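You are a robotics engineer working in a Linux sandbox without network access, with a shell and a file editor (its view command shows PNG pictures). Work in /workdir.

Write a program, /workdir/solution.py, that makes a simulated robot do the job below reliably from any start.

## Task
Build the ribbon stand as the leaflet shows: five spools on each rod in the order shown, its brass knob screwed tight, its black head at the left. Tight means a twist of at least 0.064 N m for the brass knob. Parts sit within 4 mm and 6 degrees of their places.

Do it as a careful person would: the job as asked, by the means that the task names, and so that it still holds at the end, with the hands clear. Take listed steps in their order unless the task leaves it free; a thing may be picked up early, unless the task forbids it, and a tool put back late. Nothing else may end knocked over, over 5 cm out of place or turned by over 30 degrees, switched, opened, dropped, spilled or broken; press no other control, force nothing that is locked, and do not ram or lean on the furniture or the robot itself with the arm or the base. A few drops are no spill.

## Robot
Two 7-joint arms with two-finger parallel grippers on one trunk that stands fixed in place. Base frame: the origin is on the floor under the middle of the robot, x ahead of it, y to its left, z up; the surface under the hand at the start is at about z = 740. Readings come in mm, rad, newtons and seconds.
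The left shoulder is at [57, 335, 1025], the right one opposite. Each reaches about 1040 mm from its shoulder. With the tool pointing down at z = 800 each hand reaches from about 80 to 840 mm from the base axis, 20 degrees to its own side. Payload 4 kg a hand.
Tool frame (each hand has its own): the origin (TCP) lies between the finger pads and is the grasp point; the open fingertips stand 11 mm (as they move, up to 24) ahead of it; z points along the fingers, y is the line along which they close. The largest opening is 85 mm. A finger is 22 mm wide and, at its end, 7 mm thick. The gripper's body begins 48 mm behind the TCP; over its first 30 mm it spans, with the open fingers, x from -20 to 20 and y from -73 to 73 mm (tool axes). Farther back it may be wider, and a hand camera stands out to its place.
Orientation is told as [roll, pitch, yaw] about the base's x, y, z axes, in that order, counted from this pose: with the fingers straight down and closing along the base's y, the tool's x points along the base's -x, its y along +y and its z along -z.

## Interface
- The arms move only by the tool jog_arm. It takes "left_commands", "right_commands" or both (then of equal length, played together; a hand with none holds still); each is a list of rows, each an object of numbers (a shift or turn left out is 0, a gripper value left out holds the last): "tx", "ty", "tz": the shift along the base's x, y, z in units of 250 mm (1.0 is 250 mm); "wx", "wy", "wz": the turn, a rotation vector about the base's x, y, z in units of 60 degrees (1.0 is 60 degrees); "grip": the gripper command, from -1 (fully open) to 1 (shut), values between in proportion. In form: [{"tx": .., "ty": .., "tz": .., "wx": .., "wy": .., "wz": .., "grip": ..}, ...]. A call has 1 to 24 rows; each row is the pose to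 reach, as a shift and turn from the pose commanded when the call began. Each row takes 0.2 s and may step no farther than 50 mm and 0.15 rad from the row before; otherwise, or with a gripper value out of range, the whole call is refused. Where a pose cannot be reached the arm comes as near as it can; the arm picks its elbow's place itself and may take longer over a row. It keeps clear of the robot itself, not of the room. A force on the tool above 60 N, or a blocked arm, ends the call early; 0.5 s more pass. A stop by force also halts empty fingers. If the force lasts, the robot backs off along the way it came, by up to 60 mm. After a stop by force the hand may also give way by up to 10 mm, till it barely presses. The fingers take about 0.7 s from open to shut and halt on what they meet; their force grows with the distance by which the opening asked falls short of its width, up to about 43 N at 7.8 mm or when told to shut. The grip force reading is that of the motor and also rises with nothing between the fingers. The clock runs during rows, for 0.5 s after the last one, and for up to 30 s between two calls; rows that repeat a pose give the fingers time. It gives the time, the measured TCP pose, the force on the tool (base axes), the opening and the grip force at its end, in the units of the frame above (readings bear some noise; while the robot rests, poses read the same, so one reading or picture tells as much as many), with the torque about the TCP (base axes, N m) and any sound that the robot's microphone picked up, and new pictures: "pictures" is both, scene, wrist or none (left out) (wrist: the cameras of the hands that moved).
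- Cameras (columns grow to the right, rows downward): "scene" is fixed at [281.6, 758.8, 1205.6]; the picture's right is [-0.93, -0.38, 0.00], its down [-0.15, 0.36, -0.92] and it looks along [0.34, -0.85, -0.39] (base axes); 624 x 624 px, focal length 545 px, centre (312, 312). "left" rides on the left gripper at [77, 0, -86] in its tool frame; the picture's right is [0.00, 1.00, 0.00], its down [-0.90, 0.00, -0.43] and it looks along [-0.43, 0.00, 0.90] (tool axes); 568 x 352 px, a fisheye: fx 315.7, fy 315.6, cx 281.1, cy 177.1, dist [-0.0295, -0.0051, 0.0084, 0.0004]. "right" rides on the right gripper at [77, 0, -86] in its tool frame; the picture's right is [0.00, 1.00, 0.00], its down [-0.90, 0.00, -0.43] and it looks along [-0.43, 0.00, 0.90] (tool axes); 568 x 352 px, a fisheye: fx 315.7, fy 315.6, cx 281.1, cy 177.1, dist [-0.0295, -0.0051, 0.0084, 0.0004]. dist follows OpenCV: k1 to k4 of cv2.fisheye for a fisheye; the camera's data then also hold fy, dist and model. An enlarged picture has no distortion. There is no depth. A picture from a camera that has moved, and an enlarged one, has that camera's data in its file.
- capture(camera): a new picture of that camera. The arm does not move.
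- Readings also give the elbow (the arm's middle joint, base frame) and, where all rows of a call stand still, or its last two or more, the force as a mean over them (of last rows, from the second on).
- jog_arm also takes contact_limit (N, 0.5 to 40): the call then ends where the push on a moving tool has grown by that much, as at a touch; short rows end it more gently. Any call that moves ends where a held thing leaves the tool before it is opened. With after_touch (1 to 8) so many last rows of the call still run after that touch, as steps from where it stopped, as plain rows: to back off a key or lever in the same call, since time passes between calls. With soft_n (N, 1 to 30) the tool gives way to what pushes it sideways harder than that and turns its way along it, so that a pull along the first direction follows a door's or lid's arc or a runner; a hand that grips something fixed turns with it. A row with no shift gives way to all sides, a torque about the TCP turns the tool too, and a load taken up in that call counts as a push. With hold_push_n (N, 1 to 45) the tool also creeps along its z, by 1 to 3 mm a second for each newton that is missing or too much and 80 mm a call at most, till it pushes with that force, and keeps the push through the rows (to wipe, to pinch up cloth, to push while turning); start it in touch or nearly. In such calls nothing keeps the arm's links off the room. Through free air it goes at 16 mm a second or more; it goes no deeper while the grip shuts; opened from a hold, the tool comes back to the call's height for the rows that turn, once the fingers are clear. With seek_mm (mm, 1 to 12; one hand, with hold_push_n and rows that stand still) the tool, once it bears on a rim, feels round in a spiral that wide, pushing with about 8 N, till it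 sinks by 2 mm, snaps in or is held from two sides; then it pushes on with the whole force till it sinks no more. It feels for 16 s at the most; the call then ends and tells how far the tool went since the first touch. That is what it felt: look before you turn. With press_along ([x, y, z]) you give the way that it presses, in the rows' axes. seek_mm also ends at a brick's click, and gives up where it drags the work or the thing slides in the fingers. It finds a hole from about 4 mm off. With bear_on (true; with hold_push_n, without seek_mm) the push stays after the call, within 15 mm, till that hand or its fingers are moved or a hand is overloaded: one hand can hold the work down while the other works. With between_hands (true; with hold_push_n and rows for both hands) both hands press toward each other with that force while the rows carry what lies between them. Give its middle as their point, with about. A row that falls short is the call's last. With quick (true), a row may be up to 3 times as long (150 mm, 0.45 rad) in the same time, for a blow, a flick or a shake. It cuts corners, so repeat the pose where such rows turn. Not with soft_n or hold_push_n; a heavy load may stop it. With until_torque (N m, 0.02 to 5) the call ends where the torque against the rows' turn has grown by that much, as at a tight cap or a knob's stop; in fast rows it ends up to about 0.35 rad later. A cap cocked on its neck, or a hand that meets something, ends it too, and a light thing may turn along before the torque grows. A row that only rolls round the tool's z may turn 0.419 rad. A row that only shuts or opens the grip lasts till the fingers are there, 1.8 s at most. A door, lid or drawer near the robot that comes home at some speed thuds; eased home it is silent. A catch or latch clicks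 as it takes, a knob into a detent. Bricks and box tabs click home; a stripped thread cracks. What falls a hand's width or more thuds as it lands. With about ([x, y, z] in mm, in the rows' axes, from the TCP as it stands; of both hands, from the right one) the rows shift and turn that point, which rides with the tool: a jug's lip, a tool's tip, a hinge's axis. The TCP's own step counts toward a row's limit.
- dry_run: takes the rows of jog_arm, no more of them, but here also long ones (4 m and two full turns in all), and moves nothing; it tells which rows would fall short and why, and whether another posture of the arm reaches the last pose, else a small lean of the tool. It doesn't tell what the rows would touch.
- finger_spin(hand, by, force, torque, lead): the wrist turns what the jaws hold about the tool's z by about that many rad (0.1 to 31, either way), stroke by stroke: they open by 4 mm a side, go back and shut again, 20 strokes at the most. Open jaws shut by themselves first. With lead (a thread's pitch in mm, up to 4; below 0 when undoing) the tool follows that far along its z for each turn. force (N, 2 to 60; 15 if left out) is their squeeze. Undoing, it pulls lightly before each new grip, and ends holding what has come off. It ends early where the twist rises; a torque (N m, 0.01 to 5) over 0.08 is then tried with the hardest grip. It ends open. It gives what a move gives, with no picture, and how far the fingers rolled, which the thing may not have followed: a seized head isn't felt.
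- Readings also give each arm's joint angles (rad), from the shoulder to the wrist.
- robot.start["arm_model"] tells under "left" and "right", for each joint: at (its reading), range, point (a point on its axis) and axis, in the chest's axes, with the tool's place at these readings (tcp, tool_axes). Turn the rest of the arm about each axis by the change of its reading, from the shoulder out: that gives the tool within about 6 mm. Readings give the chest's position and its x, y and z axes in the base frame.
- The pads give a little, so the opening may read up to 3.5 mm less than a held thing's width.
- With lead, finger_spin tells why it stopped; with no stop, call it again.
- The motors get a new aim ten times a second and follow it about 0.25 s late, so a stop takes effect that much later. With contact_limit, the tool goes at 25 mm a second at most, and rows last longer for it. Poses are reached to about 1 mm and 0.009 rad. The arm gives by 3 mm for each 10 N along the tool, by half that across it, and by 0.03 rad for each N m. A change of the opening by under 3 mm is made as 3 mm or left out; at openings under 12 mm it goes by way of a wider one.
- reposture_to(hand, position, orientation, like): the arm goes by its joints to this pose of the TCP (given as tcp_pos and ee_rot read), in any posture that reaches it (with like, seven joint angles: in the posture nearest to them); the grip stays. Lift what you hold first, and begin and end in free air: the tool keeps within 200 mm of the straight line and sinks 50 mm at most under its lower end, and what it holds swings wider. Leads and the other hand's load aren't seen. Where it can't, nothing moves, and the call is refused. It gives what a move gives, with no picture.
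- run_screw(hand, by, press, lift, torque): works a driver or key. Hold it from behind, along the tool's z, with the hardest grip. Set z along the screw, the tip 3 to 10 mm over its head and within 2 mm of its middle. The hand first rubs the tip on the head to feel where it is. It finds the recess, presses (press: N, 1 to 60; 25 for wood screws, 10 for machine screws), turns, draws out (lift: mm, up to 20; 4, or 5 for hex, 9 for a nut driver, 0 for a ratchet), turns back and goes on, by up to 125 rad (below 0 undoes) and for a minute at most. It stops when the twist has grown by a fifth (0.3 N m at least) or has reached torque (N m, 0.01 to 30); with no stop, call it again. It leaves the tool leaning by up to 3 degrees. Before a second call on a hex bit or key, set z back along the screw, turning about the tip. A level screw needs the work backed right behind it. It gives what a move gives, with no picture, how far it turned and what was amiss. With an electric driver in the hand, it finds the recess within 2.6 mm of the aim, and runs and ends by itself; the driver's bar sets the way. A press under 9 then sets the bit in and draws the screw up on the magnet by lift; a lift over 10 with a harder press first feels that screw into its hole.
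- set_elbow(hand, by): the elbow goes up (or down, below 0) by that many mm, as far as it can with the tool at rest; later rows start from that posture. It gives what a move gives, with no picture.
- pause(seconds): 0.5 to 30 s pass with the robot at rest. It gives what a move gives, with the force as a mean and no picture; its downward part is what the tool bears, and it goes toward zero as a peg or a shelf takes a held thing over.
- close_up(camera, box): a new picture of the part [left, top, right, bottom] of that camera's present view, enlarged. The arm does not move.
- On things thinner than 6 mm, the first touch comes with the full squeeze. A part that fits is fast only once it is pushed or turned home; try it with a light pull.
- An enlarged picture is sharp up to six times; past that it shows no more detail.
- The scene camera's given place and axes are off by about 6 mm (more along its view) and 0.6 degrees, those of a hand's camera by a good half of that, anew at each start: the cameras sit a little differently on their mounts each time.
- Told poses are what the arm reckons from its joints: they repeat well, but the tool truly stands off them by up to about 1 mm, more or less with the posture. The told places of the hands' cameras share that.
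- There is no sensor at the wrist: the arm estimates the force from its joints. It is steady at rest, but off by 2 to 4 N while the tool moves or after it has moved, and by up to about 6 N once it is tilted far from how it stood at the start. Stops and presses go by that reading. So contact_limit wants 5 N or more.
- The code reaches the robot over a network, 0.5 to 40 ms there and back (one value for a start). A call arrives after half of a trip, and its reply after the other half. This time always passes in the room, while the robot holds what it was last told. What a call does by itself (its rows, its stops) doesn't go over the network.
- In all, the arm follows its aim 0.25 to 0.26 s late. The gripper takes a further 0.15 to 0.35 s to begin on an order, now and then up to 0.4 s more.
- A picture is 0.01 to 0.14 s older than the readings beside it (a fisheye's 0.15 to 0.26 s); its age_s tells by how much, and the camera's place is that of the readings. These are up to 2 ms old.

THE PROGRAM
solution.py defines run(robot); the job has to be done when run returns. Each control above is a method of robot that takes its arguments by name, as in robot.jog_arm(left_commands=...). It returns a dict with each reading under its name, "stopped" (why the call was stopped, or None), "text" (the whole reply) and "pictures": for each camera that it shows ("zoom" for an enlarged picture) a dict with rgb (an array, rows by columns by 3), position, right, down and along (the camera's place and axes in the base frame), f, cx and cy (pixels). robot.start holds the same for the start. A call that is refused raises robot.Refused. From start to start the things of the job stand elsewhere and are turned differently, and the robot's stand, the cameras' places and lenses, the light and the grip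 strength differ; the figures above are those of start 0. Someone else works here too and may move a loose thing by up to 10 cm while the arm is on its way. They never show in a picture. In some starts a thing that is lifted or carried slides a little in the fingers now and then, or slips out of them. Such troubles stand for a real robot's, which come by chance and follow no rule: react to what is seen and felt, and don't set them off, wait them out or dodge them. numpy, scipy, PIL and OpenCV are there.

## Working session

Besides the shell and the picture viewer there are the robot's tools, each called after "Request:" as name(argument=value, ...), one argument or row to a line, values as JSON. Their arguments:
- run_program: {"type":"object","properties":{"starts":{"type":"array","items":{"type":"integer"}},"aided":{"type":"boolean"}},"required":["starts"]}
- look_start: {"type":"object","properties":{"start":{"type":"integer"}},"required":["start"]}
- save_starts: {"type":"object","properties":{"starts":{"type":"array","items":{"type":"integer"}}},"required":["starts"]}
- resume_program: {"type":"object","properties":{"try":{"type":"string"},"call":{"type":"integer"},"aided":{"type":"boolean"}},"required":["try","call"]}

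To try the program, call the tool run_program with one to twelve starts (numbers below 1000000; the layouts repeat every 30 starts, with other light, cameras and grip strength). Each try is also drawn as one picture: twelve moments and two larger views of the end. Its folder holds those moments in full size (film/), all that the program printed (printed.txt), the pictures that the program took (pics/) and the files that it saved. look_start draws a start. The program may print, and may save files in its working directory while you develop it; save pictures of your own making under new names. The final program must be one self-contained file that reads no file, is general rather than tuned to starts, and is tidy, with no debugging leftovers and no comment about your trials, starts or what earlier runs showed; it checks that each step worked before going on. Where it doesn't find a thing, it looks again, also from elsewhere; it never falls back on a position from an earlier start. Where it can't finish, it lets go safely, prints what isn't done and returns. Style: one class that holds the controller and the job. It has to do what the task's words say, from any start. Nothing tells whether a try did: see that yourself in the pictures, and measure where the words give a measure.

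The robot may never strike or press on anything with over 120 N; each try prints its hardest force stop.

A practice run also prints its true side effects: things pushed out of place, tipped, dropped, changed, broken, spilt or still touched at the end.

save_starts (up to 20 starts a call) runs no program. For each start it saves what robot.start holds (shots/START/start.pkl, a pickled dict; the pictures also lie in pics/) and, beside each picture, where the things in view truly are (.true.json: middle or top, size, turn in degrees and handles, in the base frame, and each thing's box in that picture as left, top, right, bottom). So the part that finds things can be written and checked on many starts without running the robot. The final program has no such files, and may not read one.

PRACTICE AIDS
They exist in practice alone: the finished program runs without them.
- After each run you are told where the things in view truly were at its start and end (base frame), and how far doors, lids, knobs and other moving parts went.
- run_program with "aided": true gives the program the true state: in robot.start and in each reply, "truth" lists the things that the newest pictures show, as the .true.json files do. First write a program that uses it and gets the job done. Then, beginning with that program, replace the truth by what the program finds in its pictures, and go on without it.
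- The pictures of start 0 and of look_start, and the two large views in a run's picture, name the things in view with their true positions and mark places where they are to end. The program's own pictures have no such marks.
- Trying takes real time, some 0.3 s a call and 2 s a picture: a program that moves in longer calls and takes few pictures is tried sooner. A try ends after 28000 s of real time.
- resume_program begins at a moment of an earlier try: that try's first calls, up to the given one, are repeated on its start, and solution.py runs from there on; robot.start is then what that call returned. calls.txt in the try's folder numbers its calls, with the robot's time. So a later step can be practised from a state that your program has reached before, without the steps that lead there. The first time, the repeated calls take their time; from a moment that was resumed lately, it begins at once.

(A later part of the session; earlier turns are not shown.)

```bash
cd /workdir && sed -n 331,530p src/00_head.py; cat src/10_eyes.py
```

```text
                  [(7, 5, 15, 3), (13.9, 17, 27, 2)]),
    "rod": shape([drum(19, 0, 12), drum(7, 12, 25), drum(12, 25, 28), drum(5, 28, 142), drum(3, 142, 152)],
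                 [rim(18.7, 11.5, 1), rim(18.8, 0, -1), rim(2.1, 152, 1, 12)],
                 [(19, 2, 11, 2), (5, 30, 140, 4), (2.9, 143, 150, 1.5)]),
    "base": shape([box((-95, 95), (-75, 75), (-18, 0))],
                  [rectangle(x, y, 5, half) for x, y, half in SLOTS]
                  + [rectangle(0, -62.3, 30, 8), rectangle(0, 0, 95, 75, inset=10),
                     rectangle(0, 0, 95, 75, -18, -1, wall=True, inset=10)]),
    "panel": panel_shape(),
    "groove": shape([box((-19, 19), (-60, 60), (-22, 8))]),
    "leaflet": shape([box((-148, 148), (-210, 210), (-80, 0))], [rectangle(0, 0, 148, 210, inset=10)]),
    "fingers": shape([], finger_edges(-1) + finger_edges(1)),
}


# ---- Looks

def ramp(value, low, high):
    return np.clip((value - low) / (high - low), 0, 1)


def trait(name, colours):
    """How much of a trait each cell shows, in pictures that have been laid flat on a level grid."""
    red, blue = colours[..., 0], colours[..., 2]
    warmth = (red - blue) / (red + blue + 0.1)
    if name == "light":
        return np.minimum(colours.min(-1), 1.4)
    if name == "edge":
        return ramp(length(np.concatenate(np.gradient(colours, axis=(1, 2)), -1)), 0.05, 0.12)
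    if name.endswith("thing"):
        grey = colours.mean(-1)
        return np.max([ramp(np.ptp(colours, axis=-1) / (grey + 0.05), 0.035, 0.07), ramp(grey, 1.15, 1.3),
                       ramp(grey, 0.7, 0.5)], axis=0)
    if name == "dark":
        return ramp(colours.max(-1), 0.8, 0.6) * ramp(np.abs(warmth), 0.2, 0.1)
    if name == "brass":
        return np.maximum(ramp(warmth, 0.04, 0.12), ramp(red, 1.1, 1.2))
    return ramp(warmth, -0.05, -0.2) if name == "blue" else ramp(warmth, 0.05, 0.13)


def on_panel(points, xs=(0,)):
    return np.array([(x, y, z + 22) for x in xs for y, z in points], float)


PANEL_WOOD = [(56, 116), (24, 116), (58, 92), (38, 92), (10, 92), (-22, 62), (-56, 62), (0, 62), (30, 62), (58, 62)]
PANEL_AIR = [(-12, 92), (-35, 92), (-58, 92), (0, 116), (-25, 116), (-56, 116), (74, 116), (74, 62), (-74, 62)]

# How each part can lie: its pose over the table, whether its yaw shows, the least score of a find, and the
# marks that it is found by, as (trait, weight, points over the table).
LIES = {
    "base": [(pose(18 * UP), True, 0.9, [
        ("wood", 1, np.r_[grid([-84, -45, 0, 45, 84], [-40, 0, 35, 66], 18), grid([-84, -50, 50, 84], [-66], 18)]),
        ("wood", -0.7, np.r_[grid([-106, 106], [-60, -20, 20, 60], 18), grid([-80, -30, 30, 80], [-86, 86], 18)]),
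        ("dark", 0.3, grid([-67, 67], [-38, 10, 25, 40], 18)),
        ("blue", 0.6, grid([-26, -13, 0, 13, 26], [-62], 18))])],
    "panel": [(pose(22 * UP), True, 0.7, [
        ("solid wood", 1, on_panel(PANEL_WOOD)), ("solid wood", -0.5, on_panel(PANEL_WOOD, (-16, 16))),
        ("solid wood", -0.5, on_panel(PANEL_AIR)), ("dark", 0.8, grid([-13, 13], [-50, -25, 0, 25, 50], 30)),
        ("dark", -0.4, grid([-13, 13], [-72, 72], 30))])],
    "spool": [(pose(), False, 0.4, [("light", 1, rings([8.3], 22)), ("light", -1, rings([0, 2.5], 22)),
                                    ("light", 0.5, rings([24], 22)), ("light", -0.5, rings([31], 22))])],
    "rod": [(pose(), False, 0.35, [("dark", 1, rings([11, 16], 10)), ("dark", -1, rings([24, 29], 10))])],
    "knob": [(pose(), False, 0.45, [("brass", 1, rings([4, 10], 28)), ("brass", -1, rings([22, 27], 28))])],
    "leaflet": [(pose((74, 0, 131), (0, -np.pi / 3, 0)), True, 0.3, [
        ("thing", weight, np.concatenate([grid([0.58 * z - ahead], ys, z) for z in (20, 60)]))
        for weight, ahead, ys in ((1, 0, range(-190, 191, 20)), (-0.5, 0, (-240, -225, 225, 240)),
                                  (-0.5, 25, range(-190, 191, 20)))])],
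}

# How a part may lie after a fall: the trait that it is found by, and each turn (degrees) and height over the table.
FALLS = {
    "spool": ("solid thing", [((0, 24, 0), 0), ((0, 36, 0), 0), ((0, 0, 0), 20), ((0, 90, 0), 0)]),
    "knob": ("brass", [((0, 84, 0), 0), ((180, 0, 0), 0)]),
    "panel": ("solid wood", [((0, 90 * s, 0), height) for s in (-1, 1) for height in (0, 20)]
              + [((90 * s, 0, 0), height) for s in (-1, 0, 1) for height in (0, 18)]),
    "rod": ("solid thing", [((0, 96.5, 0), 0)]),
    "loaded rod": ("solid thing", [((0, 90, 0), 0)]),
    "base": ("", []),
}


def resting(form, turn, height=0):
    """The pose in which a shape, turned by so many degrees, rests over the origin."""
    T = pose(turn=np.radians(turn))
    points = apply(T, hull(form))
    return pose(height * UP - points.min(0) - np.ptp(points, axis=0) * (0.5, 0.5, 0)) @ T


def fallen_lies(thing):
    """The lies of a fallen thing. It is known by its section at half its height, a spool by its face if that is up."""
    mark, falls = FALLS[sort_of(thing)]
    form = shape_of(thing)
    for turn, height in falls:
        T = resting(form, turn, height)
        if thing.kind == "spool" and T[2, 2] > 0.5:
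            marks = [(name, weight, np.rint(apply(T, at) / (1, 1, 4)) * (1, 1, 4))
                     for name, weight, at in LIES["spool"][0][3]]
        else:
            x, y, z = apply(T, hull(form)).max(0)
            section = grid(np.arange(-x - 14, x + 14, 3), np.arange(-y - 14, y + 14, 3), round((height + z) / 2))
            room = gap(placed(T, form.solids), section)
            marks = [(mark, 1, section[room < 0]), (mark, -1, section[(room > 6) & (room < 14)])]
            if thing.kind == "panel" and z - height < 20:
                marks = [(mark, 0.6, section[room < 0]), (mark, -0.3, section[(room > 6) & (room < 14)]),
                         ("edge", 1, section[np.abs(room) < 1.6]), ("edge", -1, section[room < -4])]
        yield T, has_yaw(thing, T), 0.3, marks


# ---- Grasps

def grasp(tool, width, opening, run_in, cost=0.0, mounts=True, feel=0):
    """The tool's pose on a part, the width that it grips, its opening before and the length of its approach.

    A grasp that doesn't mount serves only to stand the part up or to move it on the table. For a flat part the
    fingers feel their way on by so many mm, down to what it lies on.
    """
    return SimpleNamespace(tool=tool, width=width, opening=opening, run_in=run_in, cost=cost, mounts=mounts, feel=feel)


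GRASPS = {
    "spool": [grasp(aimed((-4, 0, 25), 42), 53, 72, 55)] + [
        grasp(aimed((-tilt / 10, 0, 25), tilt), 53, 72, 45, mounts=False) for tilt in (0, 20)],
    "knob": [grasp(aimed((0, 0, 27), 0), 27.5, 45, 45)] + [
        grasp(tool, 27.5, 45, 45, mounts=False) for tool in (
            aimed((-3, 0, 29), 25), aimed((-14, 0, 31), 55), aimed((-14, 0, 23), 85),
            pose(28 * UP, (np.pi, 0, 0)) @ aimed((-15, 0, 25), 55))],
    "screwing": grasp(aimed((0, 0, 181), 0), 27.5, 60, 40),
    "panel": [grasp(aimed((0, 15, 91), tilt, np.pi / 2), 9, 30, 60, abs(tilt - 10) / 100) for tilt in range(-30, 51, 10)]
    + [grasp(aimed((0, y, z), tilt, np.pi / 2), 9, 30, 60, mounts=False)
       for y, z, tilt in ((-52, 35, 55), (-55, 35, 75), (52, 80, -45), (55, 80, -65))]
    + [grasp(aimed((-25 * s, y, z), 90, (1 - s) * np.pi / 2) @ roll, width, width + 8, 40, mounts=False, feel=8)
       for s in (-1, 1) for y, z, width in ((-55.7, 59, 16.5), (55.7, 114, 16.5), (-38, -15, 20.5))
       for roll in (pose(), yawed(0, 0, 0, np.pi))],
    "rod": [grasp(aimed((0, 0, 164), 0), 6, 30, 30), grasp(aimed((-8, 0, 166), 30), 6, 30, 30),
            grasp(aimed((-13, 0, 52), 70), 10, 30, 40, mounts=False)],
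    "loaded rod": [grasp(aimed((-4, 0, 90), tilt), 53, 72, 55, abs(tilt - 70) / 100) for tilt in (60, 70, 80, 88)],
    "base": [grasp(aimed((x, 25 - s * tilt / 4, 19 + tilt / 10), tilt, s * np.pi / 2), 23, 30, 40)
             for x in (-85.3, 85.3) for s in (-1, 1) for tilt in (0, 20)],
}

# The poses, in a part's own frame, in which it looks the same.
SPINS = np.array([yawed(0, 0, 0, np.radians(a)) for a in range(0, 360, 10)])
TURNS = {"spool": np.r_[SPINS, pose(22 * UP, (np.pi, 0, 0)) @ SPINS], "knob": SPINS, "rod": SPINS,
         "panel": SPINS[:1], "base": SPINS[:1]}

# Tool poses from which a hand camera has a good view of the origin.
LOOKOUTS = np.r_[SPINS @ aimed((-20, 0, 230), 10), SPINS @ aimed((-130, 0, 230), 40)]
CAMERA = np.array([[77.0, 0, -86]])
PARKED = {hand: aimed((450, 570 * side, TABLE + 280), 10) for hand, side in SIDE.items()}


class RibbonStand:
    """The controller of both arms and their cameras, and the job."""

    class Setback(Exception):
        """A step didn't go as it should."""

    def __init__(self, robot):
        self.robot = robot
        self.reading = robot.start
        chest = pose(robot.start["chest position"])
        chest[:3, :3] = np.transpose(robot.start["chest axes"])
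        self.shoulder = {hand: apply(chest, (60, 335 * side, 0)) for hand, side in SIDE.items()}
        self.mount = {hand: pose() for hand in SIDE}
        self.mat = {}
        names = [("base", "base"), *[(kind, kind) for kind in ("panel", "rod", "knob")] * 2,
                 *[("spool", colour) for colour in RIBBONS]]
        self.things = [part(kind, name, None) for kind, name in names]
        self.base = self.things[0]
        self.fixtures = []
        self.failed = []
        self.front = 450.0
        self.hand = "left"
        self.held = None

    def tool(self, hand):
        T = pose(self.reading[hand + "_tcp_pos"])
        T[:3, :3] = Rotation.from_euler("xyz", self.reading[hand + "_ee_rot"]).as_matrix() * (-1, 1, -1)
        return T

    def joints(self, hand):
        return self.reading[hand + "_joint angles"]

    def opening(self, hand):
        return self.reading[hand + "_width"]

    def standing(self):
        """The things whose places are known and which aren't in a hand."""
        return [thing for thing in self.things if thing.T is not None and not (self.held and thing is self.held.thing)]

    def solids(self, *left_out):
        """All that is known to stand on the table."""
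        things = [thing for thing in self.things if thing.T is not None and not any(thing is t for t in left_out)]
        return self.fixtures + [solid for thing in things for solid in placed(thing.T, shape_of(thing).solids)]

    # ---- Cameras

    def view(self, hand):
        """A hand camera's newest picture, with the fingers in front of it and its colours relative to the mat."""
        picture = self.reading["pictures"][hand]
        told = pose(picture["position"])
        told[:3, :3] = np.transpose([picture["right"], picture["down"], picture["along"]])
        view = SimpleNamespace(hand=hand, told=told, lens=picture, rgb=picture["rgb"].astype(np.float32),
                               tool=self.tool(hand), fingers=placed(self.tool(hand), hand_solids(self.opening(hand))[5:]))
        view.blind = np.zeros(view.rgb.shape[:2], np.uint8)
        load = self.held.thing if self.held and hand == self.hand else None
        for T, half, _ in view.fingers + (placed(load.T, shape_of(load).solids) if load else []):
            corners = apply(T, grid(*[(-h - 1, h + 1) for h in half]))
            cv2.fillConvexPoly(view.blind, cv2.convexHull(self.project(view, corners).astype(np.int32)), 1)
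        seen = self.sample(view, grid(np.arange(350, 850, 8), np.arange(-560, 520, 8), TABLE))
        seen = seen[np.isfinite(seen[:, 0])]
        if hand in self.mat:
            seen = seen[np.abs(unit(seen) - unit(self.mat[hand])).max(1) < 0.03]
        mat = np.median(seen, axis=0) if len(seen) > 20 else self.mat.get(hand, np.full(3, 170.0))
        self.mat.setdefault(hand, mat)
        view.rgb /= mat.astype(np.float32)
        return view

    def camera(self, view):
        return view.told @ self.mount[view.hand]

    def project(self, view, points):
        T, lens = self.camera(view), view.lens
        v = (points - T[:3, 3]) @ T[:3, :3]
        r = np.maximum(length(v[..., :2]), 1e-6)
        angle = np.minimum(np.arctan2(r, v[..., 2]), 1.4)
        spread = angle * np.polyval([*lens["dist"][::-1], 1], angle ** 2)
        return v[..., :2] * (spread / r)[..., None] * (lens["f"], lens["fy"]) + (lens["cx"] - 0.5, lens["cy"] - 0.5)

    @staticmethod
    def in_frame(view, pixels):
        return ((pixels > 2) & (pixels < np.array(view.blind.shape[::-1]) - 3)).all(-1)

    def sample(self, view, points):
        """The colours seen toward these points, NaN where the picture doesn't show them."""
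        pixels = self.project(view, points)
        seen = self.in_frame(view, pixels)
        seen[seen] = view.blind[tuple(np.rint(pixels[seen]).astype(int).T[::-1])] == 0
        colours = np.full(points.shape, np.nan, np.float32)
        colours[seen] = self.colours(view, pixels[seen])
        return colours

    @staticmethod
    def colours(view, pixels):
        at = np.moveaxis(pixels[..., ::-1], -1, 0)
        return np.stack([map_coordinates(view.rgb[..., c], at, order=1, mode="nearest") for c in range(3)], -1)

    # ---- Fitting a part's edges to pictures

    def visible_edges(self, view, form, T, others):
        """Points and tangents, in the part's frame, of the outlines and markings that this view shows."""
        eye = apply(inverse(T), self.camera(view)[:3, 3])
        facing = np.einsum("nij,nj->in", form.edges[:, 2:4], unit(eye - form.edges[:, 0]))
        shows = facing.min(0) > length(form.edges[:, 4])
        centre, axis, radius = form.flanks[:, 0], form.flanks[:, 1], length(form.flanks[:, 2])[:, None]
        aside = unit(np.cross(axis, eye - centre))
        away = np.cross(aside, axis)
        sine = np.minimum(radius / ((eye - centre) * away).sum(1, keepdims=True), 1)
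        edges = np.concatenate([form.edges[shows, :2]] + [
            np.stack([centre + radius * (sine * away + s * np.sqrt(1 - sine ** 2) * aside), axis], 1) for s in (-1, 1)])
        sight = unit(eye - edges[:, 0])
        keep = (np.abs((edges[:, 1] * sight).sum(1)) < 0.985) & self.in_frame(view, self.project(view, apply(T, edges[:, 0])))
        edges, sight = edges[keep], sight[keep]
        steps = np.minimum(np.r_[2:40:2, 40:260:4], length(eye - edges[:, 0])[:, None] - 25)
        rays = edges[:, None, 0] + sight[:, None] * steps[..., None]
        keep = gap(form.solids, rays, 2.0).min(1) > -0.5
        keep &= gap(list(others) + view.fingers * bool(form.solids), apply(T, rays), 2.0).min(1) > 0.5
        return edges[keep]

    def combs(self, models, T, frame, steps, reach):
        """For each edge sample: the contrast on a line across it, how each step moves it there, its pixels per mm."""
        contrast, slope, scale = [], [], []
        for view, model in models:
            points = model[:, 0]
            pixels = self.project(view, apply(T, points))
            along = unit(self.project(view, apply(T, points + 0.1 * model[:, 1])) - pixels)
            normal = along[:, ::-1] * (1, -1)
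            comb = pixels[:, None] + np.arange(-reach - 0.75, reach + 0.8, 0.5)[:, None] * normal[:, None]
            colours = sum(self.colours(view, comb + s * along[:, None]) for s in (-0.6, 0.6)) / 2
            contrast.append(length(colours[:, 3:] - colours[:, :-3]))
            moved = self.project(view, apply(np.array([shifted(T, frame, 0.01 * step) for step in steps]), points))
            slope.append(100 * ((moved - pixels) * normal).sum(2).T)
            scale.append(view.lens["f"] / length(apply(T, points) - view.told[:3, 3]))
        return np.concatenate(contrast), np.concatenate(slope), np.concatenate(scale)

    @staticmethod
    def best_shift(contrast, slope, span):
        """Coarse search, over the three freedoms that show most, for the shift that meets the strongest edges."""
        moves = np.abs(slope).mean(0) * span
        tries = np.zeros((1, slope.shape[1]))
        for k in np.argsort(-moves)[:3]:
            count = int(min(moves[k] * 1.5, 7))
            values = span * np.arange(-count, count + 1) / max(count, 1)
            tries = (tries[:, None] + values[:, None] * np.eye(slope.shape[1])[k]).reshape(-1, slope.shape[1])
        wide = 2 * int(moves.max() / 7) + 1
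        contrast = cv2.blur(cv2.dilate(np.minimum(contrast, 0.35), np.ones((1, wide), np.uint8)), (3, 1))
        at = np.rint(2 * tries @ slope.T).astype(int) + contrast.shape[1] // 2
        inside = np.clip(at, 0, contrast.shape[1] - 1)
        met = contrast[np.arange(len(slope)), inside] * (at == inside)
        return tries[np.argmax(met.mean(1) * (1 - 0.03 * (tries ** 2).sum(1)))]

    def fit(self, views, form, T, slack, others=(), frame=None):
        """Moves a shape till its edges lie on those of the pictures.

        slack tells how far off the pose may be, in mm and rad along and about the axes of the frame, which are
        level if none is given. Returns the pose and the share of its visible edges that were found, which is NaN
        if too few are in view.
        """
        if frame is None:
            frame = pose(apply(T, np.mean(form.edges[:, 0], axis=0)))
        steps = np.diag(slack)[np.flatnonzero(slack)]
        start, x = T, np.zeros(len(steps))
        for stage, (span, reach) in enumerate(((1, 40), (0.25, 12), (0, 3), (0, 2), (0, 2))):
            if stage in (0, 2):
                models = [(view, self.visible_edges(view, form, T, others)) for view in views]
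                models = [(view, model) for view, model in models if len(model) > 10]
            if not models:
                return start, np.nan
            contrast, slope, scale = self.combs(models, T, frame, steps, reach)
            if span:
                x = x + self.best_shift(contrast, slope, span)
            else:
                peak = contrast[:, 1:-1].argmax(1) + 1
                before, top, after = (contrast[np.arange(len(peak)), peak + k] for k in (-1, 0, 1))
                found = (top >= before) & (top >= after) & (top > 0.07)
                miss = peak / 2 - reach + 0.25 * (before - after) / np.minimum(before - 2 * top + after, -1e-6) * found
                allowed, change = np.maximum(1 if len(views) == 1 else 1.4, 0.5 * scale), 0 * x
                for width in (2.0, 1.0, 0.6, 0.6):
                    weight = found * np.minimum(top / 0.2, 1) / (1 + ((miss - slope @ change) / allowed / width) ** 2) ** 2
                    weighted = slope.T * weight / allowed ** 2
                    change = np.linalg.solve(weighted @ slope + np.eye(len(x)), weighted @ miss - x)
                x = x + change
            T = shifted(start, frame, x @ steps)
        return T, np.mean(found & (np.abs(miss - slope @ change) < allowed))

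    def locate(self, views, thing, T, reach=7):
        """Fits a thing that rests near this pose. Its height is known, so a fitted one only takes up camera errors."""
        fitted, share = self.fit(views, shape_of(thing), T, (reach, reach, 1, 0, 0, 0.009 * reach * has_yaw(thing, T)),
                                 self.solids(thing))
        return raised(fitted, T[2, 3] - fitted[2, 3]), share

    @staticmethod
    def best(fits):
        return max(fits, key=lambda fit: np.nan_to_num(fit[1]))
```

```bash
cd /workdir && cat src/12_find.py src/15_arms.py
```

```text
    # ---- Finding the parts

    def candidates(self, views, lie, area, count):
        """The poses in this area (x range, y range) that best meet the marks of a part that lies so."""
        rest, turns, least, marks = lie
        cell = 3.0 if turns else 2.0
        half = int(max(length(points[:, :2]).max() for _, _, points in marks) / cell) + 2
        xs, ys = (np.arange(low - half * cell, high + half * cell, cell) for low, high in area)
        layers = {}
        for z in {z for _, _, points in marks for z in points[:, 2]}:
            colours = np.array([self.sample(view, grid(xs, ys, TABLE + z).reshape(len(xs), -1, 3)) for view in views])
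            for name in {name for name, _, points in marks if z in points[:, 2]}:
                shown = trait(name, colours)
                seen = np.isfinite(shown)
                fused = (np.where(seen, shown, 1).min(0) if name.startswith("solid")
                         else np.nansum(shown, axis=0) / np.maximum(seen.sum(0), 1))
                layers[name, z] = np.where(seen.any(0), fused, 1.0 if name == "light" else 0.3).astype(np.float32)
        yaws = np.radians(np.arange(0, 360, 5)) if turns else [0.0]
        scores = np.zeros((len(yaws), len(xs), len(ys)), np.float32)
        for score, yaw in zip(scores, yaws):
            kernels = {key: np.zeros((2 * half + 1, 2 * half + 1), np.float32) for key in layers}
            for name, weight, points in marks:
                cells = np.rint(apply(yawed(0, 0, 0, yaw), points)[:, :2] / cell).astype(int) + half
                for (i, j), z in zip(cells, points[:, 2]):
                    kernels[name, z][i, j] += weight / len(points)
            score += sum(cv2.filter2D(layers[key], -1, kernels[key]) for key in layers)
        best = np.pad(scores.max(0)[half:-half, half:-half], half)
        best[gap(self.solids(), grid(xs, ys, TABLE + max(z for _, z in layers)), 2.0).reshape(best.shape) < 1] = 0
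        found = []
        while len(found) < count and best.max() > least:
            i, j = np.unravel_index(best.argmax(), best.shape)
            found.append(yawed(xs[i], ys[j], TABLE, yaws[scores[:, i, j].argmax()]) @ rest)
            cv2.circle(best, (int(j), int(i)), int(24 / cell), 0, -1)
        return found

    def ribbon(self, views, T):
        """The name of the colour that a spool shows upward, or None if it doesn't look like a spool."""
        def colour(points):
            seen = np.concatenate([self.sample(view, apply(T, points)) for view in views])
            return np.nanmedian(seen, axis=0) if np.isfinite(seen[:, 0]).sum() >= 10 else np.zeros(3)

        if T[2, 2] > 0.5:
            ring, rims = colour(rings([14, 18], 22)), colour(rings([8.4, 24], 22))
        else:
            ring, rims = colour(26 * T[2, :3] + grid([-3, 0, 3], [-3, 0, 3], [8, 11, 14])), np.full(3, 1.3)
        if not ring.any() or rims.min() < 0.75 or rims.min() < 0.72 * rims.max():
            return None
        names, shades = list(RIBBONS), np.array(list(RIBBONS.values()))
        misses = 3 * length(unit(shades) - unit(ring)) + 0.5 * np.abs(shades.mean(1) / 1.3 - ring.mean() / rims.mean())
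        return names[misses.argmin()]

    def shows_hole(self, views, T):
        """Whether most views show a dark spot at this pose's origin, as the underside of a knob has."""
        votes = [(inner.min() < 0.6 * np.median(outer)) - 0.5 for inner, outer in (
            [self.sample(view, apply(T, rings(radii, 0)))[:, 0] for radii in ([0, 1.5], [7])] for view in views)
            if np.isfinite(outer).all()]
        return sum(votes) > 0

    def calibrate(self, views):
        """Finds how the hand cameras sit on their mounts: from spools and slots in several views, and the fingers."""
        sights, marks, far, near = [], [], [], []
        for view in views:
            for T in self.candidates([view], LIES["spool"][0], BENCH, 12):
                T, share = self.fit([view], SHAPES["spool"], T, (3, 3, 0, 0, 0, 0))
                if share > 0.7 and self.ribbon([view], T):
                    sights.append((view, apply(T, 22 * UP), 22))
        for T in self.candidates(views, LIES["base"][0], BENCH, 1):
            for view in views:
                seen, share = self.fit([view], SHAPES["base"], T, (8, 8, 4, 0, 0, 0.06))
                slots = apply(seen, [(x, y, 0) for x, y, _ in SLOTS])
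                if share > 0.6:
                    sights += [(view, slot, 18) for slot in slots[np.isfinite(self.sample(view, slots)[:, 0])]]
        for view, point, height in sights:
            same = [k for k, mark in enumerate(marks) if length(mark - point) < 20]
            if not same:
                marks.append(np.r_[point[:2], TABLE + height])
            far.append((view, same[0] if same else len(marks) - 1, self.project(view, point)))
        marks = np.reshape(marks, (-1, 3))

        def misses(x):
            self.mount = {hand: pose(3 * v[:3], 0.006 * v[3:]) for hand, v in zip(SIDE, np.split(x[:12], 2))}
            points = marks + np.c_[x[12:].reshape(-1, 2), np.zeros(len(marks))]
            return np.concatenate([x[:12]] + [2 * (self.project(view, points[k]) - pixel) for view, k, pixel in far]
                                  + [2 * (self.project(view, pads) - pixels).ravel() for view, pads, pixels in near])

        x = least_squares(misses, np.zeros(12 + 2 * len(marks)), loss="soft_l1").x
        misses(x)
        pads = grid([0], [-43, 43], [-20, 8])
        for view in views:
            T, share = self.fit([view], SHAPES["fingers"], view.tool, (3, 3, 3, 0, 0, 0), frame=view.tool)
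            if share > 0.85:
                near.append((view, apply(view.tool, pads), self.project(view, apply(T, pads))))
        misses(least_squares(misses, x, loss="soft_l1").x)

    def find_leaflet(self, views):
        """Notes where the leaflet leans behind the parts, so that the hands keep off it."""
        fits = [self.fit(views, SHAPES["leaflet"], T, (18, 18, 0, 0, 0, 0.06), frame=pose(apply(T, (-148, 0, 0))))
                for T in self.candidates(views, LIES["leaflet"][0], ((650, 1000), (-350, 350)), 8) if T[0, 0] > 0]
        if fits:
            self.fixtures += placed(self.best(fits)[0], SHAPES["leaflet"].solids)

    @staticmethod
    def lies(thing):
        """How a thing may lie. A rod that stands with parts on it is known by the topmost of them."""
        if thing.kind == "rod" and thing.parts:
            top = thing.parts[-1]
            _, _, least, marks = LIES[top.kind][0]
            return [(pose(), False, 0.7 * least, [(name, weight, apply(top.T, at)) for name, weight, at in marks])]
        return [(rest, turns, least * (0.5 if thing.parts else 1), marks) for rest, turns, least, marks in LIES[thing.kind]]

    def missing(self):
        return [thing for thing in self.things if thing.T is None]

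    def lose(self, thing, *guesses):
        thing.guesses, thing.T = [*guesses, thing.T], None

    def fit_fallen(self, views, thing, T):
        """Fits a fallen thing. A large one may have come to rest with one side on something else."""
        form, slack = shape_of(thing), (6, 6, 4, 0.15, 0.15, 0.2)
        T, share = self.fit(views, form, T, slack)
        for lean, least in ((0.25, 0.35), (0, 0.5), (0, 0.6)) if thing.kind in ("panel", "rod") else ():
            if least < share < 0.88:
                leans = [shifted(T, pose(middle(thing, T)), np.r_[0, 0, 0, turn]) for turn in circle(lean, 6 * (lean > 0))]
                starts = [T] + [raised(L, depth(form, L)) for L in leans]
                T, share = self.best([(T, share)] + [self.fit(views, form, start, slack) for start in starts])
        sunk = depth(form, T)
        shown = any(self.in_frame(view, self.project(view, middle(thing, T))) for view in views)
        return raised(T, sunk * (sunk > -3)), share * (shown and sunk < 4)

    def sighting(self, views, thing, T, fallen=False, others=()):
        """Fits a thing near this pose. Returns the pose and the credit that the fit deserves."""
        if thing.kind == "spool" and self.ribbon(views, T) != thing.name:
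            return T, 0
        T, share = (self.fit_fallen(views, thing, T) if fallen else
                    self.fit(views, shape_of(thing), T, (6, 6, 0, 0, 0, 0.1 * has_yaw(thing, T)), others))
        if thing.kind == "knob" and T[2, 2] > 0.9 and self.shows_hole(views, raised(T, 28)):
            return T, 0
        return T, (share - 0.06 * fallen) * (share > (0.55 if fallen else 0.3 if thing.kind == "spool" else 0.5))

    def is_new(self, thing, T):
        """Whether a thing seen in this pose is none of those whose places are known."""
        return all(length(middle(other, other.T) - middle(thing, T)) > 20 for other in self.standing()
                   if (other.kind == "panel") == (thing.kind == "panel"))

    def has_room(self, thing, T):
        """Whether a thing could be there, among the others. A panel's foot may be in the rack."""
        solids = placed(T, shape_of(thing).solids)
        points = np.r_[skin(solids), [P[:3, 3] for P, _, _ in solids]]
        points = points[(points[:, 2] > TABLE + 35) | (thing.kind != "panel" or T[2, 2] < 0.9)]
        return gap(self.solids(), points).min() > -5 and self.is_new(thing, T)

    def detect(self, views, least=0.0):
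        """Gives each missing thing the pose at which these views show it best. One that was lost may have fallen."""
        finds, spots = [], {}
        for thing in self.missing() if views else ():
            sightings = [self.sighting(views, thing, T, others=self.solids()) for T in thing.guesses]
            fits = [(T, credit * self.is_new(thing, T)) for T, credit in sightings]
            for fallen in (False, True):
                if fallen and (not thing.guesses or self.best(fits)[1] > 0.85):
                    break
                key, count = (thing.kind, len(thing.parts), fallen), 16 if thing.kind in ("spool", "knob") else 6
                if key not in spots:
                    lies = fallen_lies(thing) if fallen else self.lies(thing)
                    spots[key] = [T for lie in lies for T in self.candidates(views, lie, BENCH, count)]
                sightings = [self.sighting(views, thing, T, fallen) for T in spots[key]]
                fits += [(T, credit) for T, credit in sightings if credit > 0 and self.has_room(thing, T)]
            finds += [(credit, T, thing) for T, credit in fits if credit > least]
        for _, T, thing in sorted(finds, key=lambda find: -find[0]):
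            if thing.T is None and self.is_new(thing, T):
                thing.T = T

    # ---- Moving the arms

    def follow(self, ways, opening=None, look=False, **options):
        """Leads each hand through its poses, and tells whether that went without a stop."""
        rows = max(map(len, ways.values())) + 2 * look
        ways = {hand: way + way[-1:] * (rows - len(way)) for hand, way in ways.items()}
        for first in range(0, rows, 24):
            commands = {hand + "_commands": self.rows(self.tool(hand), way[first:first + 24], opening)
                        for hand, way in ways.items()}
            self.obey(self.robot.jog_arm, pictures="wrist" if look and first + 24 >= rows else "none",
                      **commands, **options)
            ends = [(self.tool(hand), way[:first + 24][-1]) for hand, way in ways.items()]
            if self.reading["stopped"] or any(apart(*end) > 12 or length(turn_between(*end)) > 0.05 for end in ends):
                return False
        return True

    @staticmethod
    def rows(start, way, opening):
        rows, last = [], np.zeros(3)
        for T in way:
            turn = turn_between(start, T)
            last = min((turn, turn - 2 * np.pi * unit(turn)), key=lambda v: length(v - last))
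            values = np.r_[(T - start)[:3, 3] / 250, last / np.radians(60)]
            rows.append(dict(zip(("tx", "ty", "tz", "wx", "wy", "wz"), values.tolist())))
            if opening is not None:
                rows[-1]["grip"] = float(np.clip(1 - 2 * opening / 85, -1, 1))
        return rows

    def obey(self, control, **arguments):
        """Calls one of the robot's controls and keeps track of what the hand holds."""
        try:
            self.reading = control(**arguments)
        except self.robot.Refused as refusal:
            raise self.Setback(f"the robot refused a move ({refusal})") from refusal
        if self.held:
            thing = self.held.thing
            thing.T = self.tool(self.hand) @ self.held.T
            if "left the tool" in (self.reading["stopped"] or "") or self.opening(self.hand) < self.held.grip.width - 4:
                thing.T[2, 3] = self.held.origin[2, 3]
                self.lose(thing, self.held.goal)
                self.held = None
                raise self.Setback(f"the {thing.name} slipped out of the fingers")

    def glide(self, goal, pitch=40.0, **options):
        """The working hand goes straight to a pose. Tells whether it got there."""
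        return self.follow({self.hand: straight(self.tool(self.hand), goal, pitch)}, **options)

    def glance(self, goal):
        """The working hand goes straight toward a pose, and returns its view from where it got."""
        if not self.glide(goal, 20, look=True):
            self.glide(self.tool(self.hand), look=True)
        return self.view(self.hand)

    def set_opening(self, opening):
        self.follow({self.hand: [self.tool(self.hand)]}, opening)

    def wrist(self, hand, tools):
        return tools[..., :3, 3] - HAND * tools[..., :3, 2] - self.shoulder[hand]

    def twist(self, hand):
        """The twist that the wrist would have with the elbow up, counted on past half a turn as its joints are."""
        tool, joints = self.tool(hand), self.joints(hand)
        swing, _, twist = wrist_joints(self.wrist(hand, tool), tool)
        about = SIDE[hand] * (joints[4] + joints[6]) - swing
        return about + wrap(twist - about)

    def twist_at(self, hand, tool):
        return wrist_joints(self.wrist(hand, tool), tool)[2]

    def rolled(self, tool, twist):
        """This pose of the working hand, rolled about its own axis till the wrist has this twist."""
        return tool @ yawed(0, 0, 0, twist - self.twist_at(self.hand, tool))

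    def way(self, hand, goal, height):
        """Poses that lead straight up or down to a height, across at that height, and on to the goal.

        Across, the wrist's joints turn evenly, so that they don't run into their limits and the wrist doesn't flip,
        and the fingers stay over the table.
        """
        start = self.tool(hand)
        ends = np.array([raised(T, height - T[2, 3]) for T in (start, goal)])
        wrists = within_reach(self.wrist(hand, ends))
        joints = wrist_joints(wrists, ends)
        joints[0, 2] = self.twist(hand) + wrap(joints[0, 2] - self.twist(hand))
        joints = np.clip(joints, (-2.2, 0.35, -2.8), (2.2, 1.8, 2.8))
        count = int(max(apart(*ends) / 12, np.abs(joints[1] - joints[0]).max() / 0.04)) + 2
        wrists = np.linspace(*wrists, count)
        turns = Rotation.from_euler("ZYZ", np.linspace(*joints, count) + (0, 0, np.pi)).as_matrix()
        tools, front = np.array([ends[0]] * count), min(self.front, *ends[:, 0, 3])
        for _ in range(6):
            short = np.c_[np.maximum(front - tools[:, 0, 3], 0), np.zeros(count), height - tools[:, 2, 3]]
            wrists = within_reach(wrists + 0.6 * short)
            tools[:, :3, :3] = forearm(wrists) @ turns
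            tools[:, :3, 3] = self.shoulder[hand] + wrists + HAND * tools[:, :3, 2]
        corners = [start, tools[0]]
        for T, after in zip(tools[1:], tools[2:]):
            if len(straight(corners[-1], after, 45)) > 1:
                corners.append(T)
        corners += [tools[-1], goal]
        return [T for A, B in zip(corners, corners[1:]) if apart(A, B) > 1 or length(turn_between(A, B)) > 0.01
                for T in straight(A, B, 30 if B is goal else 45)] + [goal]

    def load(self):
        """Points all over the held thing, in the tool's frame."""
        return apply(self.held.T, skin(shape_of(self.held.thing).solids)) if self.held else np.zeros((0, 3))

    def overhang(self):
        return length(self.load()).max(initial=20) - 20

    def clear_way(self, goal, opening):
        """The lowest way to the goal that leaves room round the hand and its load; else the roomiest.

        An empty hand stays high, and so does any hand while a thing is missing.
        """
        start, solids = self.tool(self.hand), self.solids(self.held and self.held.thing)
        points = np.r_[hand_skin(round(max(opening or 0, self.opening(self.hand)))), self.load()]
        wanted = min(25, self.room([start, goal], points, solids) - 1)
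        lowest = (min if self.held else max)(start[2, 3], goal[2, 3])
        if (self.missing() or not self.held) and length((goal - start)[:2, 3]) > 80:
            lowest = max(lowest, TABLE + 200 + self.overhang())
        best = -np.inf, None
        for height in np.arange(lowest, max(lowest, TABLE + 380) + 1, 25):
            way = self.way(self.hand, goal, height)
            dense = [T for A, B in zip([start] + way, way) for T in straight(A, B, 14)]
            room = self.room(dense, points, solids)
            if room >= wanted:
                return way
            best = max(best, (room, way), key=lambda option: option[0])
        return best[1]

    def stride(self, way, opening, look):
        """Leads the working hand along a way in stretches, raising the elbow wherever it has drifted aside."""
        for first in range(0, len(way), 12):
            if abs(self.joints(self.hand)[2]) > 0.6:
                self.obey(self.robot.set_elbow, hand=self.hand, by=200)
            if not self.follow({self.hand: way[first:first + 12]}, opening, look and first + 12 >= len(way)):
                return False
        return True

    def travel(self, goal, opening=None, look=False):
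        """Brings the working hand to a pose in free air, if need be in a new posture, and returns its view."""
        for attempt in range(3):
            if attempt == 2 or abs(self.joints(self.hand)[4]) > 2.8 or self.joints(self.hand)[5] < -0.2:
                self.start_afresh()
            if self.stride(self.clear_way(goal, opening), opening, look):
                return self.view(self.hand) if look else None
            if self.reading["stopped"]:
                for thing in self.standing():
                    if length((thing.T - self.tool(self.hand))[:2, 3]) < 150:
                        self.lose(thing)
                raise self.Setback(f"the {self.hand} hand met something on its way")
        self.failed.append(goal)
        raise self.Setback(f"the {self.hand} arm doesn't get there")

    def start_afresh(self):
        """Lifts the hand and leads the arm by its joints, a quarter of the way at a time, to an easy posture."""
        hand, side = self.hand, SIDE[self.hand]
        self.glide(raised(self.tool(hand), max(0, TABLE + 230 + self.overhang() - self.tool(hand)[2, 3])))
        easy = -side * heading(self.wrist(hand, self.tool(hand))), 0.3, 0, 1.4, 0, 1.4, 0
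        for joints in np.linspace(self.joints(hand), easy, 5)[1:]:
            T = pose(self.shoulder[hand])
            for swing, bend, link in zip(joints[:6:2] * (-side, side, side), joints[1::2], (UPPER_ARM, FOREARM, HAND)):
                T = T @ yawed(0, 0, 0, swing) @ pose(turn=(0, bend, 0)) @ pose(link * UP)
            angles = Rotation.from_matrix((T @ yawed(0, 0, 0, side * joints[6]))[:3, :3] * (1, -1, -1)).as_euler("xyz")
            self.obey(self.robot.reposture_to, hand=hand, position=T[:3, 3].tolist(), orientation=angles.tolist(),
                      like=joints.tolist())

    def park(self):
        if apart(self.tool(self.hand), PARKED[self.hand]) > 10:
            self.travel(PARKED[self.hand])

    def use(self, hand):
        if hand != self.hand:
            self.park()
            self.hand = hand
```

```bash
cd /workdir && cat src/20_plan.py; sed -n 1,230p src/30_job.py
```

```text
    # ---- Reach and room

    def strain(self, hand, tools):
        """How hard these poses are for the arm with its elbow up: 0 is easy, over 1 is out of reach."""
        wrist = self.wrist(hand, tools)
        reach, (swing, bend, twist) = length(wrist), np.abs(np.moveaxis(wrist_joints(wrist, tools), -1, 0))
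        elbow_out = ((wrist - FOREARM * forearm(wrist)[..., 2])[..., :2] * unit(wrist[..., :2])).sum(-1)
        return np.max([(reach - 560) / 165, (480 - reach) / 170, (240 - elbow_out) / 150, (250 - wrist[..., 0]) / 130,
                       (330 - length((wrist + 2 * self.shoulder[hand] * (0, 1, 0))[..., :2])) / 130,
                       swing / 2.3, (bend - 1.3) / 0.6, (0.85 - bend) / 0.65, (twist / 2.95) ** 3,
                       -SIDE[hand] * tools[..., 1, 3] / 400], axis=0)

    @staticmethod
    def room(tools, points, solids):
        """The least gap that these points, riding with the tool through these poses, leave to solids and table."""
        points = apply(np.asarray(tools), points).reshape(-1, 3)
        return min(gap(solids, points[points[:, 2] < TABLE + 290]).min(initial=30), 6 * (points[:, 2].min() - TABLE))

    def easiest(self, hand, grip, poses, rise, solids):
        """Of these poses of a part the one that is best held with this grasp, as (cost, pose).

        The hand has to get there, open, along its fingers, and with the part from so far above. Poses that
        have failed before cost more.
        """
        tools = poses @ grip.tool
        backs = np.stack([drawn_back(tools, d) for d in np.linspace(0, grip.run_in, 4)], 1)
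        lifts = np.stack([raised(tools, h) for h in np.linspace(0, rise, int(rise / 25) + 2)], 1)
        passed = np.concatenate([backs, lifts], 1)
        strains = self.strain(hand, passed).max(1)
        best = np.inf, None
        for k in np.argsort(strains):
            if strains[k] > 1 or strains[k] ** 2 >= best[0]:
                break
            room = min(self.room(backs[k], hand_skin(grip.opening), solids),
                       self.room(lifts[k], hand_skin(grip.width), solids))
            repeats = sum((np.abs(passed[k] - T) < (0.25, 0.25, 0.25, 15)).all((1, 2)).any() for T in self.failed)
            cost = strains[k] ** 2 + max(0, 1 - room / 20) + 0.7 * repeats
            if room > 4 and cost < best[0]:
                best = cost, poses[k]
        return best

    @staticmethod
    def grips(thing):
        """The grasps that suit a thing as it is now. The base is taken through a free slot or by a panel."""
        if thing.kind != "base":
            return GRASPS[sort_of(thing)]
        panels = [mounted.T for mounted in thing.parts if mounted.kind == "panel"]
        return ([grip for grip in GRASPS["base"] if all(apart(grip.tool, T) > 60 for T in panels)]
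                + [SimpleNamespace(**{**vars(grip), "tool": T @ grip.tool})
                   for T in panels for grip in GRASPS["panel"] if grip.mounts])

    def holds(self, thing, rise, grips):
        """Each way in which a hand can take a thing with one of these grasps: a plan that lacks its goal."""
        for hand, grip in product(SIDE, grips):
            cost, start = self.easiest(hand, grip, thing.T @ TURNS[thing.kind], min(rise, 45), self.solids(thing))
            if start is not None:
                cost += grip.cost + 0.2 * (hand != self.hand)
                yield SimpleNamespace(cost=cost, thing=thing, hand=hand, grip=grip, start=start, goal=None)

    def best_plan(self, holds, goal, rise):
        """The best of these holds to bring its thing to a pose from so far above, or None."""
        best = None
        for hold in sorted(holds, key=lambda hold: hold.cost):
            if best and best.cost < hold.cost:
                break
            cost, end = self.easiest(hold.hand, hold.grip, goal @ TURNS[hold.thing.kind], rise, self.solids(hold.thing))
            if end is not None and (not best or hold.cost + cost < best.cost):
                best = SimpleNamespace(**{**vars(hold), "cost": hold.cost + cost, "goal": end})
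        return best

    def plan(self, things, goal, rise, grips=None):
        """The best way to bring one of these things to a pose, with one of the grasps that mount if none are given."""
        holds = [hold for thing in things
                 for hold in self.holds(thing, rise, grips or [grip for grip in self.grips(thing) if grip.mounts])]
        return self.best_plan(holds, goal, rise)

    def free_places(self, thing, rests):
        """Poses in which a thing could rest clear of all others, the nearest first. The base has to slide there.

        The table is taken to reach little farther to the front than the foremost part stood at the start.
        """
        sliding, start = thing.kind == "base", thing.T
        solids, outline = self.solids(thing), skin(shape_of(thing).solids)
        if sliding:
            places = [pose((x, y, 0)) @ start @ yawed(0, 0, 0, yaw)
                      for x, y, yaw in grid(np.arange(-150, 91, 30), np.arange(-120, 121, 40), np.arange(-4, 5) * 0.35)]
        else:
            places = [pose(p) @ T for p in grid(np.arange(420, 741, 40), np.arange(-400, 401, 40), TABLE) for T in rests]
        wanted = min(8, gap(solids, apply(start, outline)).min() - 1) if sliding else 28
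        for T in sorted(places, key=lambda T: apart(start, T) + 100 * sliding * length(turn_between(start, T))):
            passed = straight(start, T, 15) if sliding else [T]
            inside = apply(T, outline)[:, 0].min() > self.front - (70 if sliding else 30) and T[0, 3] < 741
            if inside and gap(solids, apply(np.array(passed), outline)).min() > wanted:
                yield T

    @staticmethod
    def supposing(thing, T, outlook):
        """What the outlook gives if the thing is in this pose."""
        real, thing.T = thing.T, T
        plan = outlook()
        thing.T = real
        return plan

    def best_move(self, thing, rests, outlook):
        """The plan that moves a thing to a free place where the outlook gives a good plan, or None."""
        options, rise = [], 1 if thing is self.base else 40
        holds = list(self.holds(thing, rise, self.grips(thing)))
        for T in islice(self.free_places(thing, rests), 300 if holds else 0):
            move = self.best_plan(holds, T, rise)
            later = move and self.supposing(thing, T, outlook)
            if later:
                options.append((later.cost + 0.5 * move.cost + 0.02 * len(options), move))
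            if len(options) == 12:
                break
        return min(options, key=lambda option: option[0])[1] if options else None

    # ---- Knowing where things are

    def survey(self, aside):
        """Both hands look the table over from several places, so far from its middle. Returns their views."""
        views, working = [], self.hand
        for x, tilt, share in ((560, 10, 0.5), (650, 25, 0), (500, 10, 0)):
            ways = {}
            for hand, side in SIDE.items():
                goal = aimed((x, aside * side, TABLE + 300), tilt, -share * self.twist(hand))
                ways[hand] = self.way(hand, goal, max(goal[2, 3], self.tool(hand)[2, 3]))
            if self.follow(ways, 85, look=True):
                views += [self.view(hand) for hand in SIDE]
        self.follow({hand: self.way(hand, PARKED[hand], TABLE + 300) for hand in SIDE if hand != working})
        return views

    def look_round(self):
        views = [self.view(hand) for hand in SIDE] + self.survey(220)
        self.calibrate(views)
        self.find_leaflet(views)
        self.detect(views)
        self.search()
        self.front = min((thing.T[0, 3] for thing in self.standing()), default=self.front)
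        for panel in self.known("panel"):
            self.fixtures += placed(panel.T, SHAPES["groove"].solids)

    def look_at(self, point):
        """Views of a spot on the table from three sides."""
        tools, views = raised(pose((*point[:2], TABLE)), self.overhang()) @ LOOKOUTS, []
        if not self.held:
            self.use(min(SIDE, key=lambda hand: self.strain(hand, tools).min() + 0.2 * (hand != self.hand)))
        strains = self.strain(self.hand, tools)
        while len(views) < 3 and strains.min() < 1:
            tool = tools[strains.argmin()]
            views.append(self.travel(tool, None if self.held else 85, look=True))
            strains[length(apply(tools, CAMERA)[:, 0] - apply(tool, CAMERA)) < 100] = 1
        return views

    def review(self, views, least):
        """Finds missing things in these views, and those that the views show to have left their places."""
        self.detect(views, least)
        gone = [thing for thing in self.standing() if self.locate(views, thing, thing.T)[1] < 0.25]
        if gone and not self.held:
            for thing in gone:
                self.lose(thing)
            self.detect(views, least)

    def search(self):
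        """Looks for all that is missing round where it was last seen, and then all over the table."""
        views = []
        if self.missing() and self.held and capped(self.held.thing):
            self.put_back()
        for thing in self.missing():
            if thing.T is None and thing.guesses:
                views += self.look_at(thing.guesses[-1][:3, 3])
                self.review(views, 0.72)
        for aside in (220, 400):
            if self.missing():
                self.put_back()
                self.park()
                views += self.survey(aside)
                self.review(views, 0)

    def known(self, name):
        """The loose things of this name whose places are known."""
        things = [thing for thing in self.things if thing.name == name and thing.T is not None]
        if not things:
            raise self.Setback(f"the {name} is nowhere to be seen")
        return things

    def confirm(self, thing, view):
        """Corrects a thing's pose from a near view; it counts as missing if it isn't where it was."""
        T, share = self.locate([view], thing, thing.T)
        if not share > 0.7:
            starts = [(thing.T, 1)] + [(pose(p) @ thing.T, 7) for p in circle(12, 8)]
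            T, share = self.best([(T, share)] + [self.locate([view], thing, *start) for start in starts])
        found_again = thing.guesses and apart(thing.guesses[-1], thing.T) < 4
        if not share > (0.35 if found_again else 0.55 if thing.kind in ("base", "panel") else 0.45):
            self.lose(thing)
            raise self.Setback(f"the {thing.name} isn't where it was")
        thing.T = T

    # ---- Taking and placing

    def grip(self, thing, grip):
        """Looks at a thing from close by and puts the open fingers round it."""
        self.confirm(thing, self.travel(drawn_back(thing.T @ grip.tool, grip.run_in), grip.opening, look=True))
        tool = thing.T @ grip.tool
        entry = drawn_back(tool, grip.run_in - 10)
        self.follow({self.hand: straight(self.tool(self.hand), entry) + straight(entry, tool, 10)}, contact_limit=10)
        if apart(self.tool(self.hand), tool) > 3:
            self.miss(thing, grip, f"the fingers met something on their way to the {thing.name}")
        if grip.feel:
            self.glide(drawn_back(tool, -grip.feel), 2, contact_limit=6)

    def squeeze(self, thing, grip):
        self.set_opening(0)
        if abs(self.opening(self.hand) - grip.width) > 3.5:
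            self.miss(thing, grip, f"the fingers missed the {thing.name}")

    def miss(self, thing, grip, reason):
        self.failed.append(self.tool(self.hand))
        self.lose(thing)
        self.back_off(grip)
        raise self.Setback(reason)

    def take(self, plan):
        """Grips a thing as planned and, unless it is the base, lifts it."""
        thing, grip = plan.thing, plan.grip
        self.use(plan.hand)
        thing.T = plan.start
        self.grip(thing, grip)
        self.squeeze(thing, grip)
        off = inverse(self.tool(self.hand)) @ thing.T @ grip.tool
        T = pose(off[:3, 3] * (1, 0, 1), turn_between(pose(), off) * (0, 1, 0)) @ inverse(grip.tool)
        self.held = SimpleNamespace(thing=thing, grip=grip, T=T, origin=thing.T, goal=plan.goal, misses=0)
        if thing is not self.base:
            self.glide(raised(self.tool(self.hand), 45), 15)

    def back_off(self, grip):
        """Opens the fingers, draws them back and returns the view from there."""
        self.held = None
        self.set_opening(grip.opening)
        return self.glance(drawn_back(self.tool(self.hand), grip.run_in))

    def refit(self, view):
        """Finds how the held thing sits in the fingers. Returns how far it has slid, or NaN if that isn't seen."""
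        thing, frame = self.held.thing, view.tool
        form, others, wobble = shape_of(thing), self.solids(thing), 0.03 * capped(thing)
        fits = [self.fit([view], form, thing.T, (1, 0.5, 1, 0, 0.008, wobble), others, frame)]
        if not fits[0][1] > 0.9:
            for step, turn in product(grid([0, -7, 7], [0], [0, -7, 7, 14, 21]), (0, 0.05)):
                start = pose(frame[:3, :3] @ step) @ thing.T
                T, share = self.fit([view], form, start, (4, 0.5, 4, 0, turn, wobble), others, frame)
                fits.append((T, share - 0.03 - min(1.5 * abs(turn_between(start, T) @ frame[:3, 1]), 0.08)))
        T, share = self.best(fits)
        if not share > 0.45:
            return np.nan
        slid = apart(T @ inverse(thing.T) @ frame, frame)
        thing.T, self.held.T = T, inverse(frame) @ T
        return slid

    def present(self, T):
        """Brings the held thing to a pose. Returns the view from there and how far the thing had slid."""
        slides = []
        while len(slides) < 3 and (not slides or slides[-1] > 2.5):
            view = self.travel(T @ inverse(self.held.T), look=True)
            slides.append(self.refit(view))
        return view, sum(slides)

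    def lower(self, T, height, force=8):
        """Lowers the held thing to a pose, feeling its way from so far above. Returns how far short it stopped."""
        thing, tool = self.held.thing, T @ inverse(self.held.T)
        above = raised(tool, height)
        self.glide(raised(tool, max(height, thing.T[2, 3] - T[2, 3])), 25)
        self.glide(above, 10)
        self.follow({self.hand: straight(above, tool, 5)}, contact_limit=force)
        return thing.T[2, 3] - T[2, 3]

    def settle(self, T, height, short):
        """Lowers the held thing and tells whether it got to within so much of the pose, allowing for a slide."""
        if self.lower(T, height) > short:
            self.refit(self.glance(self.tool(self.hand)))
        return self.held.thing.T[2, 3] - T[2, 3] <= short

    def insert(self, T):
        """Lowers the held panel into its slots. After two misses it feels round for them."""
        if not self.settle(T, 21, 8) and self.held.misses > 1:
            self.follow({self.hand: [self.tool(self.hand)] * 2}, hold_push_n=8, seek_mm=5, press_along=[0, 0, -1])
        if self.held.thing.T[2, 3] - T[2, 3] > 5:
            self.withdraw(45, "the panel's tabs don't go into their slots")

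    def withdraw(self, height, reason):
        """Lifts the held thing off again after a miss, till it is so high over its goal."""
        self.held.misses += 1
        self.glide(raised(self.tool(self.hand), self.held.goal[2, 3] + height - self.held.thing.T[2, 3]), 15)
        raise self.Setback(reason)

    def let_go(self, T):
        """Lets go of the held thing and sees whether it stays in this pose."""
        thing = self.held.thing
        thing.T = T
        self.confirm(thing, self.back_off(self.held.grip))

    def set_down(self, T):
        """Puts the held thing down and lets go of it."""
        thing, self.held.goal = self.held.thing, T
        if thing is self.base:
            self.glide(T @ inverse(self.held.T), 10)
        else:
            self.present(raised(T, 40))
            if self.racked(T):
                self.insert(T)
            else:
                self.lower(raised(T, -1), 20, 6)
        self.let_go(T)

    def put_back(self):
        if self.held:
            self.set_down(self.held.origin)

    def racked(self, T):
        return T[2, 2] > 0.9 and gap(self.fixtures, T[:3, 3]) < 0

    def shift(self, thing, outlook):
        """Stands a thing up in a place where the outlook gives a plan, and tells whether there was one.

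        A fallen knob or panel that can't be stood up at once is first laid down in a way that allows it.
        """
        def standing_up():
            holds, place = list(self.holds(thing, 40, self.grips(thing))), pose((*thing.T[:2, 3], TABLE))
            return next(filter(None, (self.best_plan(holds, place @ rest, 40) for rest in rests)), None)

        rests = SPINS[::3] @ pose(16 * UP) if thing.kind == "panel" else SPINS[:1]
        move = not self.racked(thing.T) and self.best_move(thing, rests, outlook)
        if not move and thing.kind in ("knob", "panel") and thing.T[2, 2] < 0.9:
            flat = resting(shape_of(thing), (0, -np.copysign(90, thing.T[2, 0]), 0))
            move = self.best_move(thing, SPINS[::3] @ flat, standing_up)
        if move:
            self.take(move)
            self.set_down(move.goal)
        return bool(move)

    def make_way(self, things, outlook):
        """Moves one of these things, or else one that is in their way, for a better outlook. Tells whether it did."""
        def any_hold():
            return next(self.holds(things[0], 40, self.grips(things[0])), None)

        if any(self.shift(thing, outlook) for thing in things):
            return True
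```

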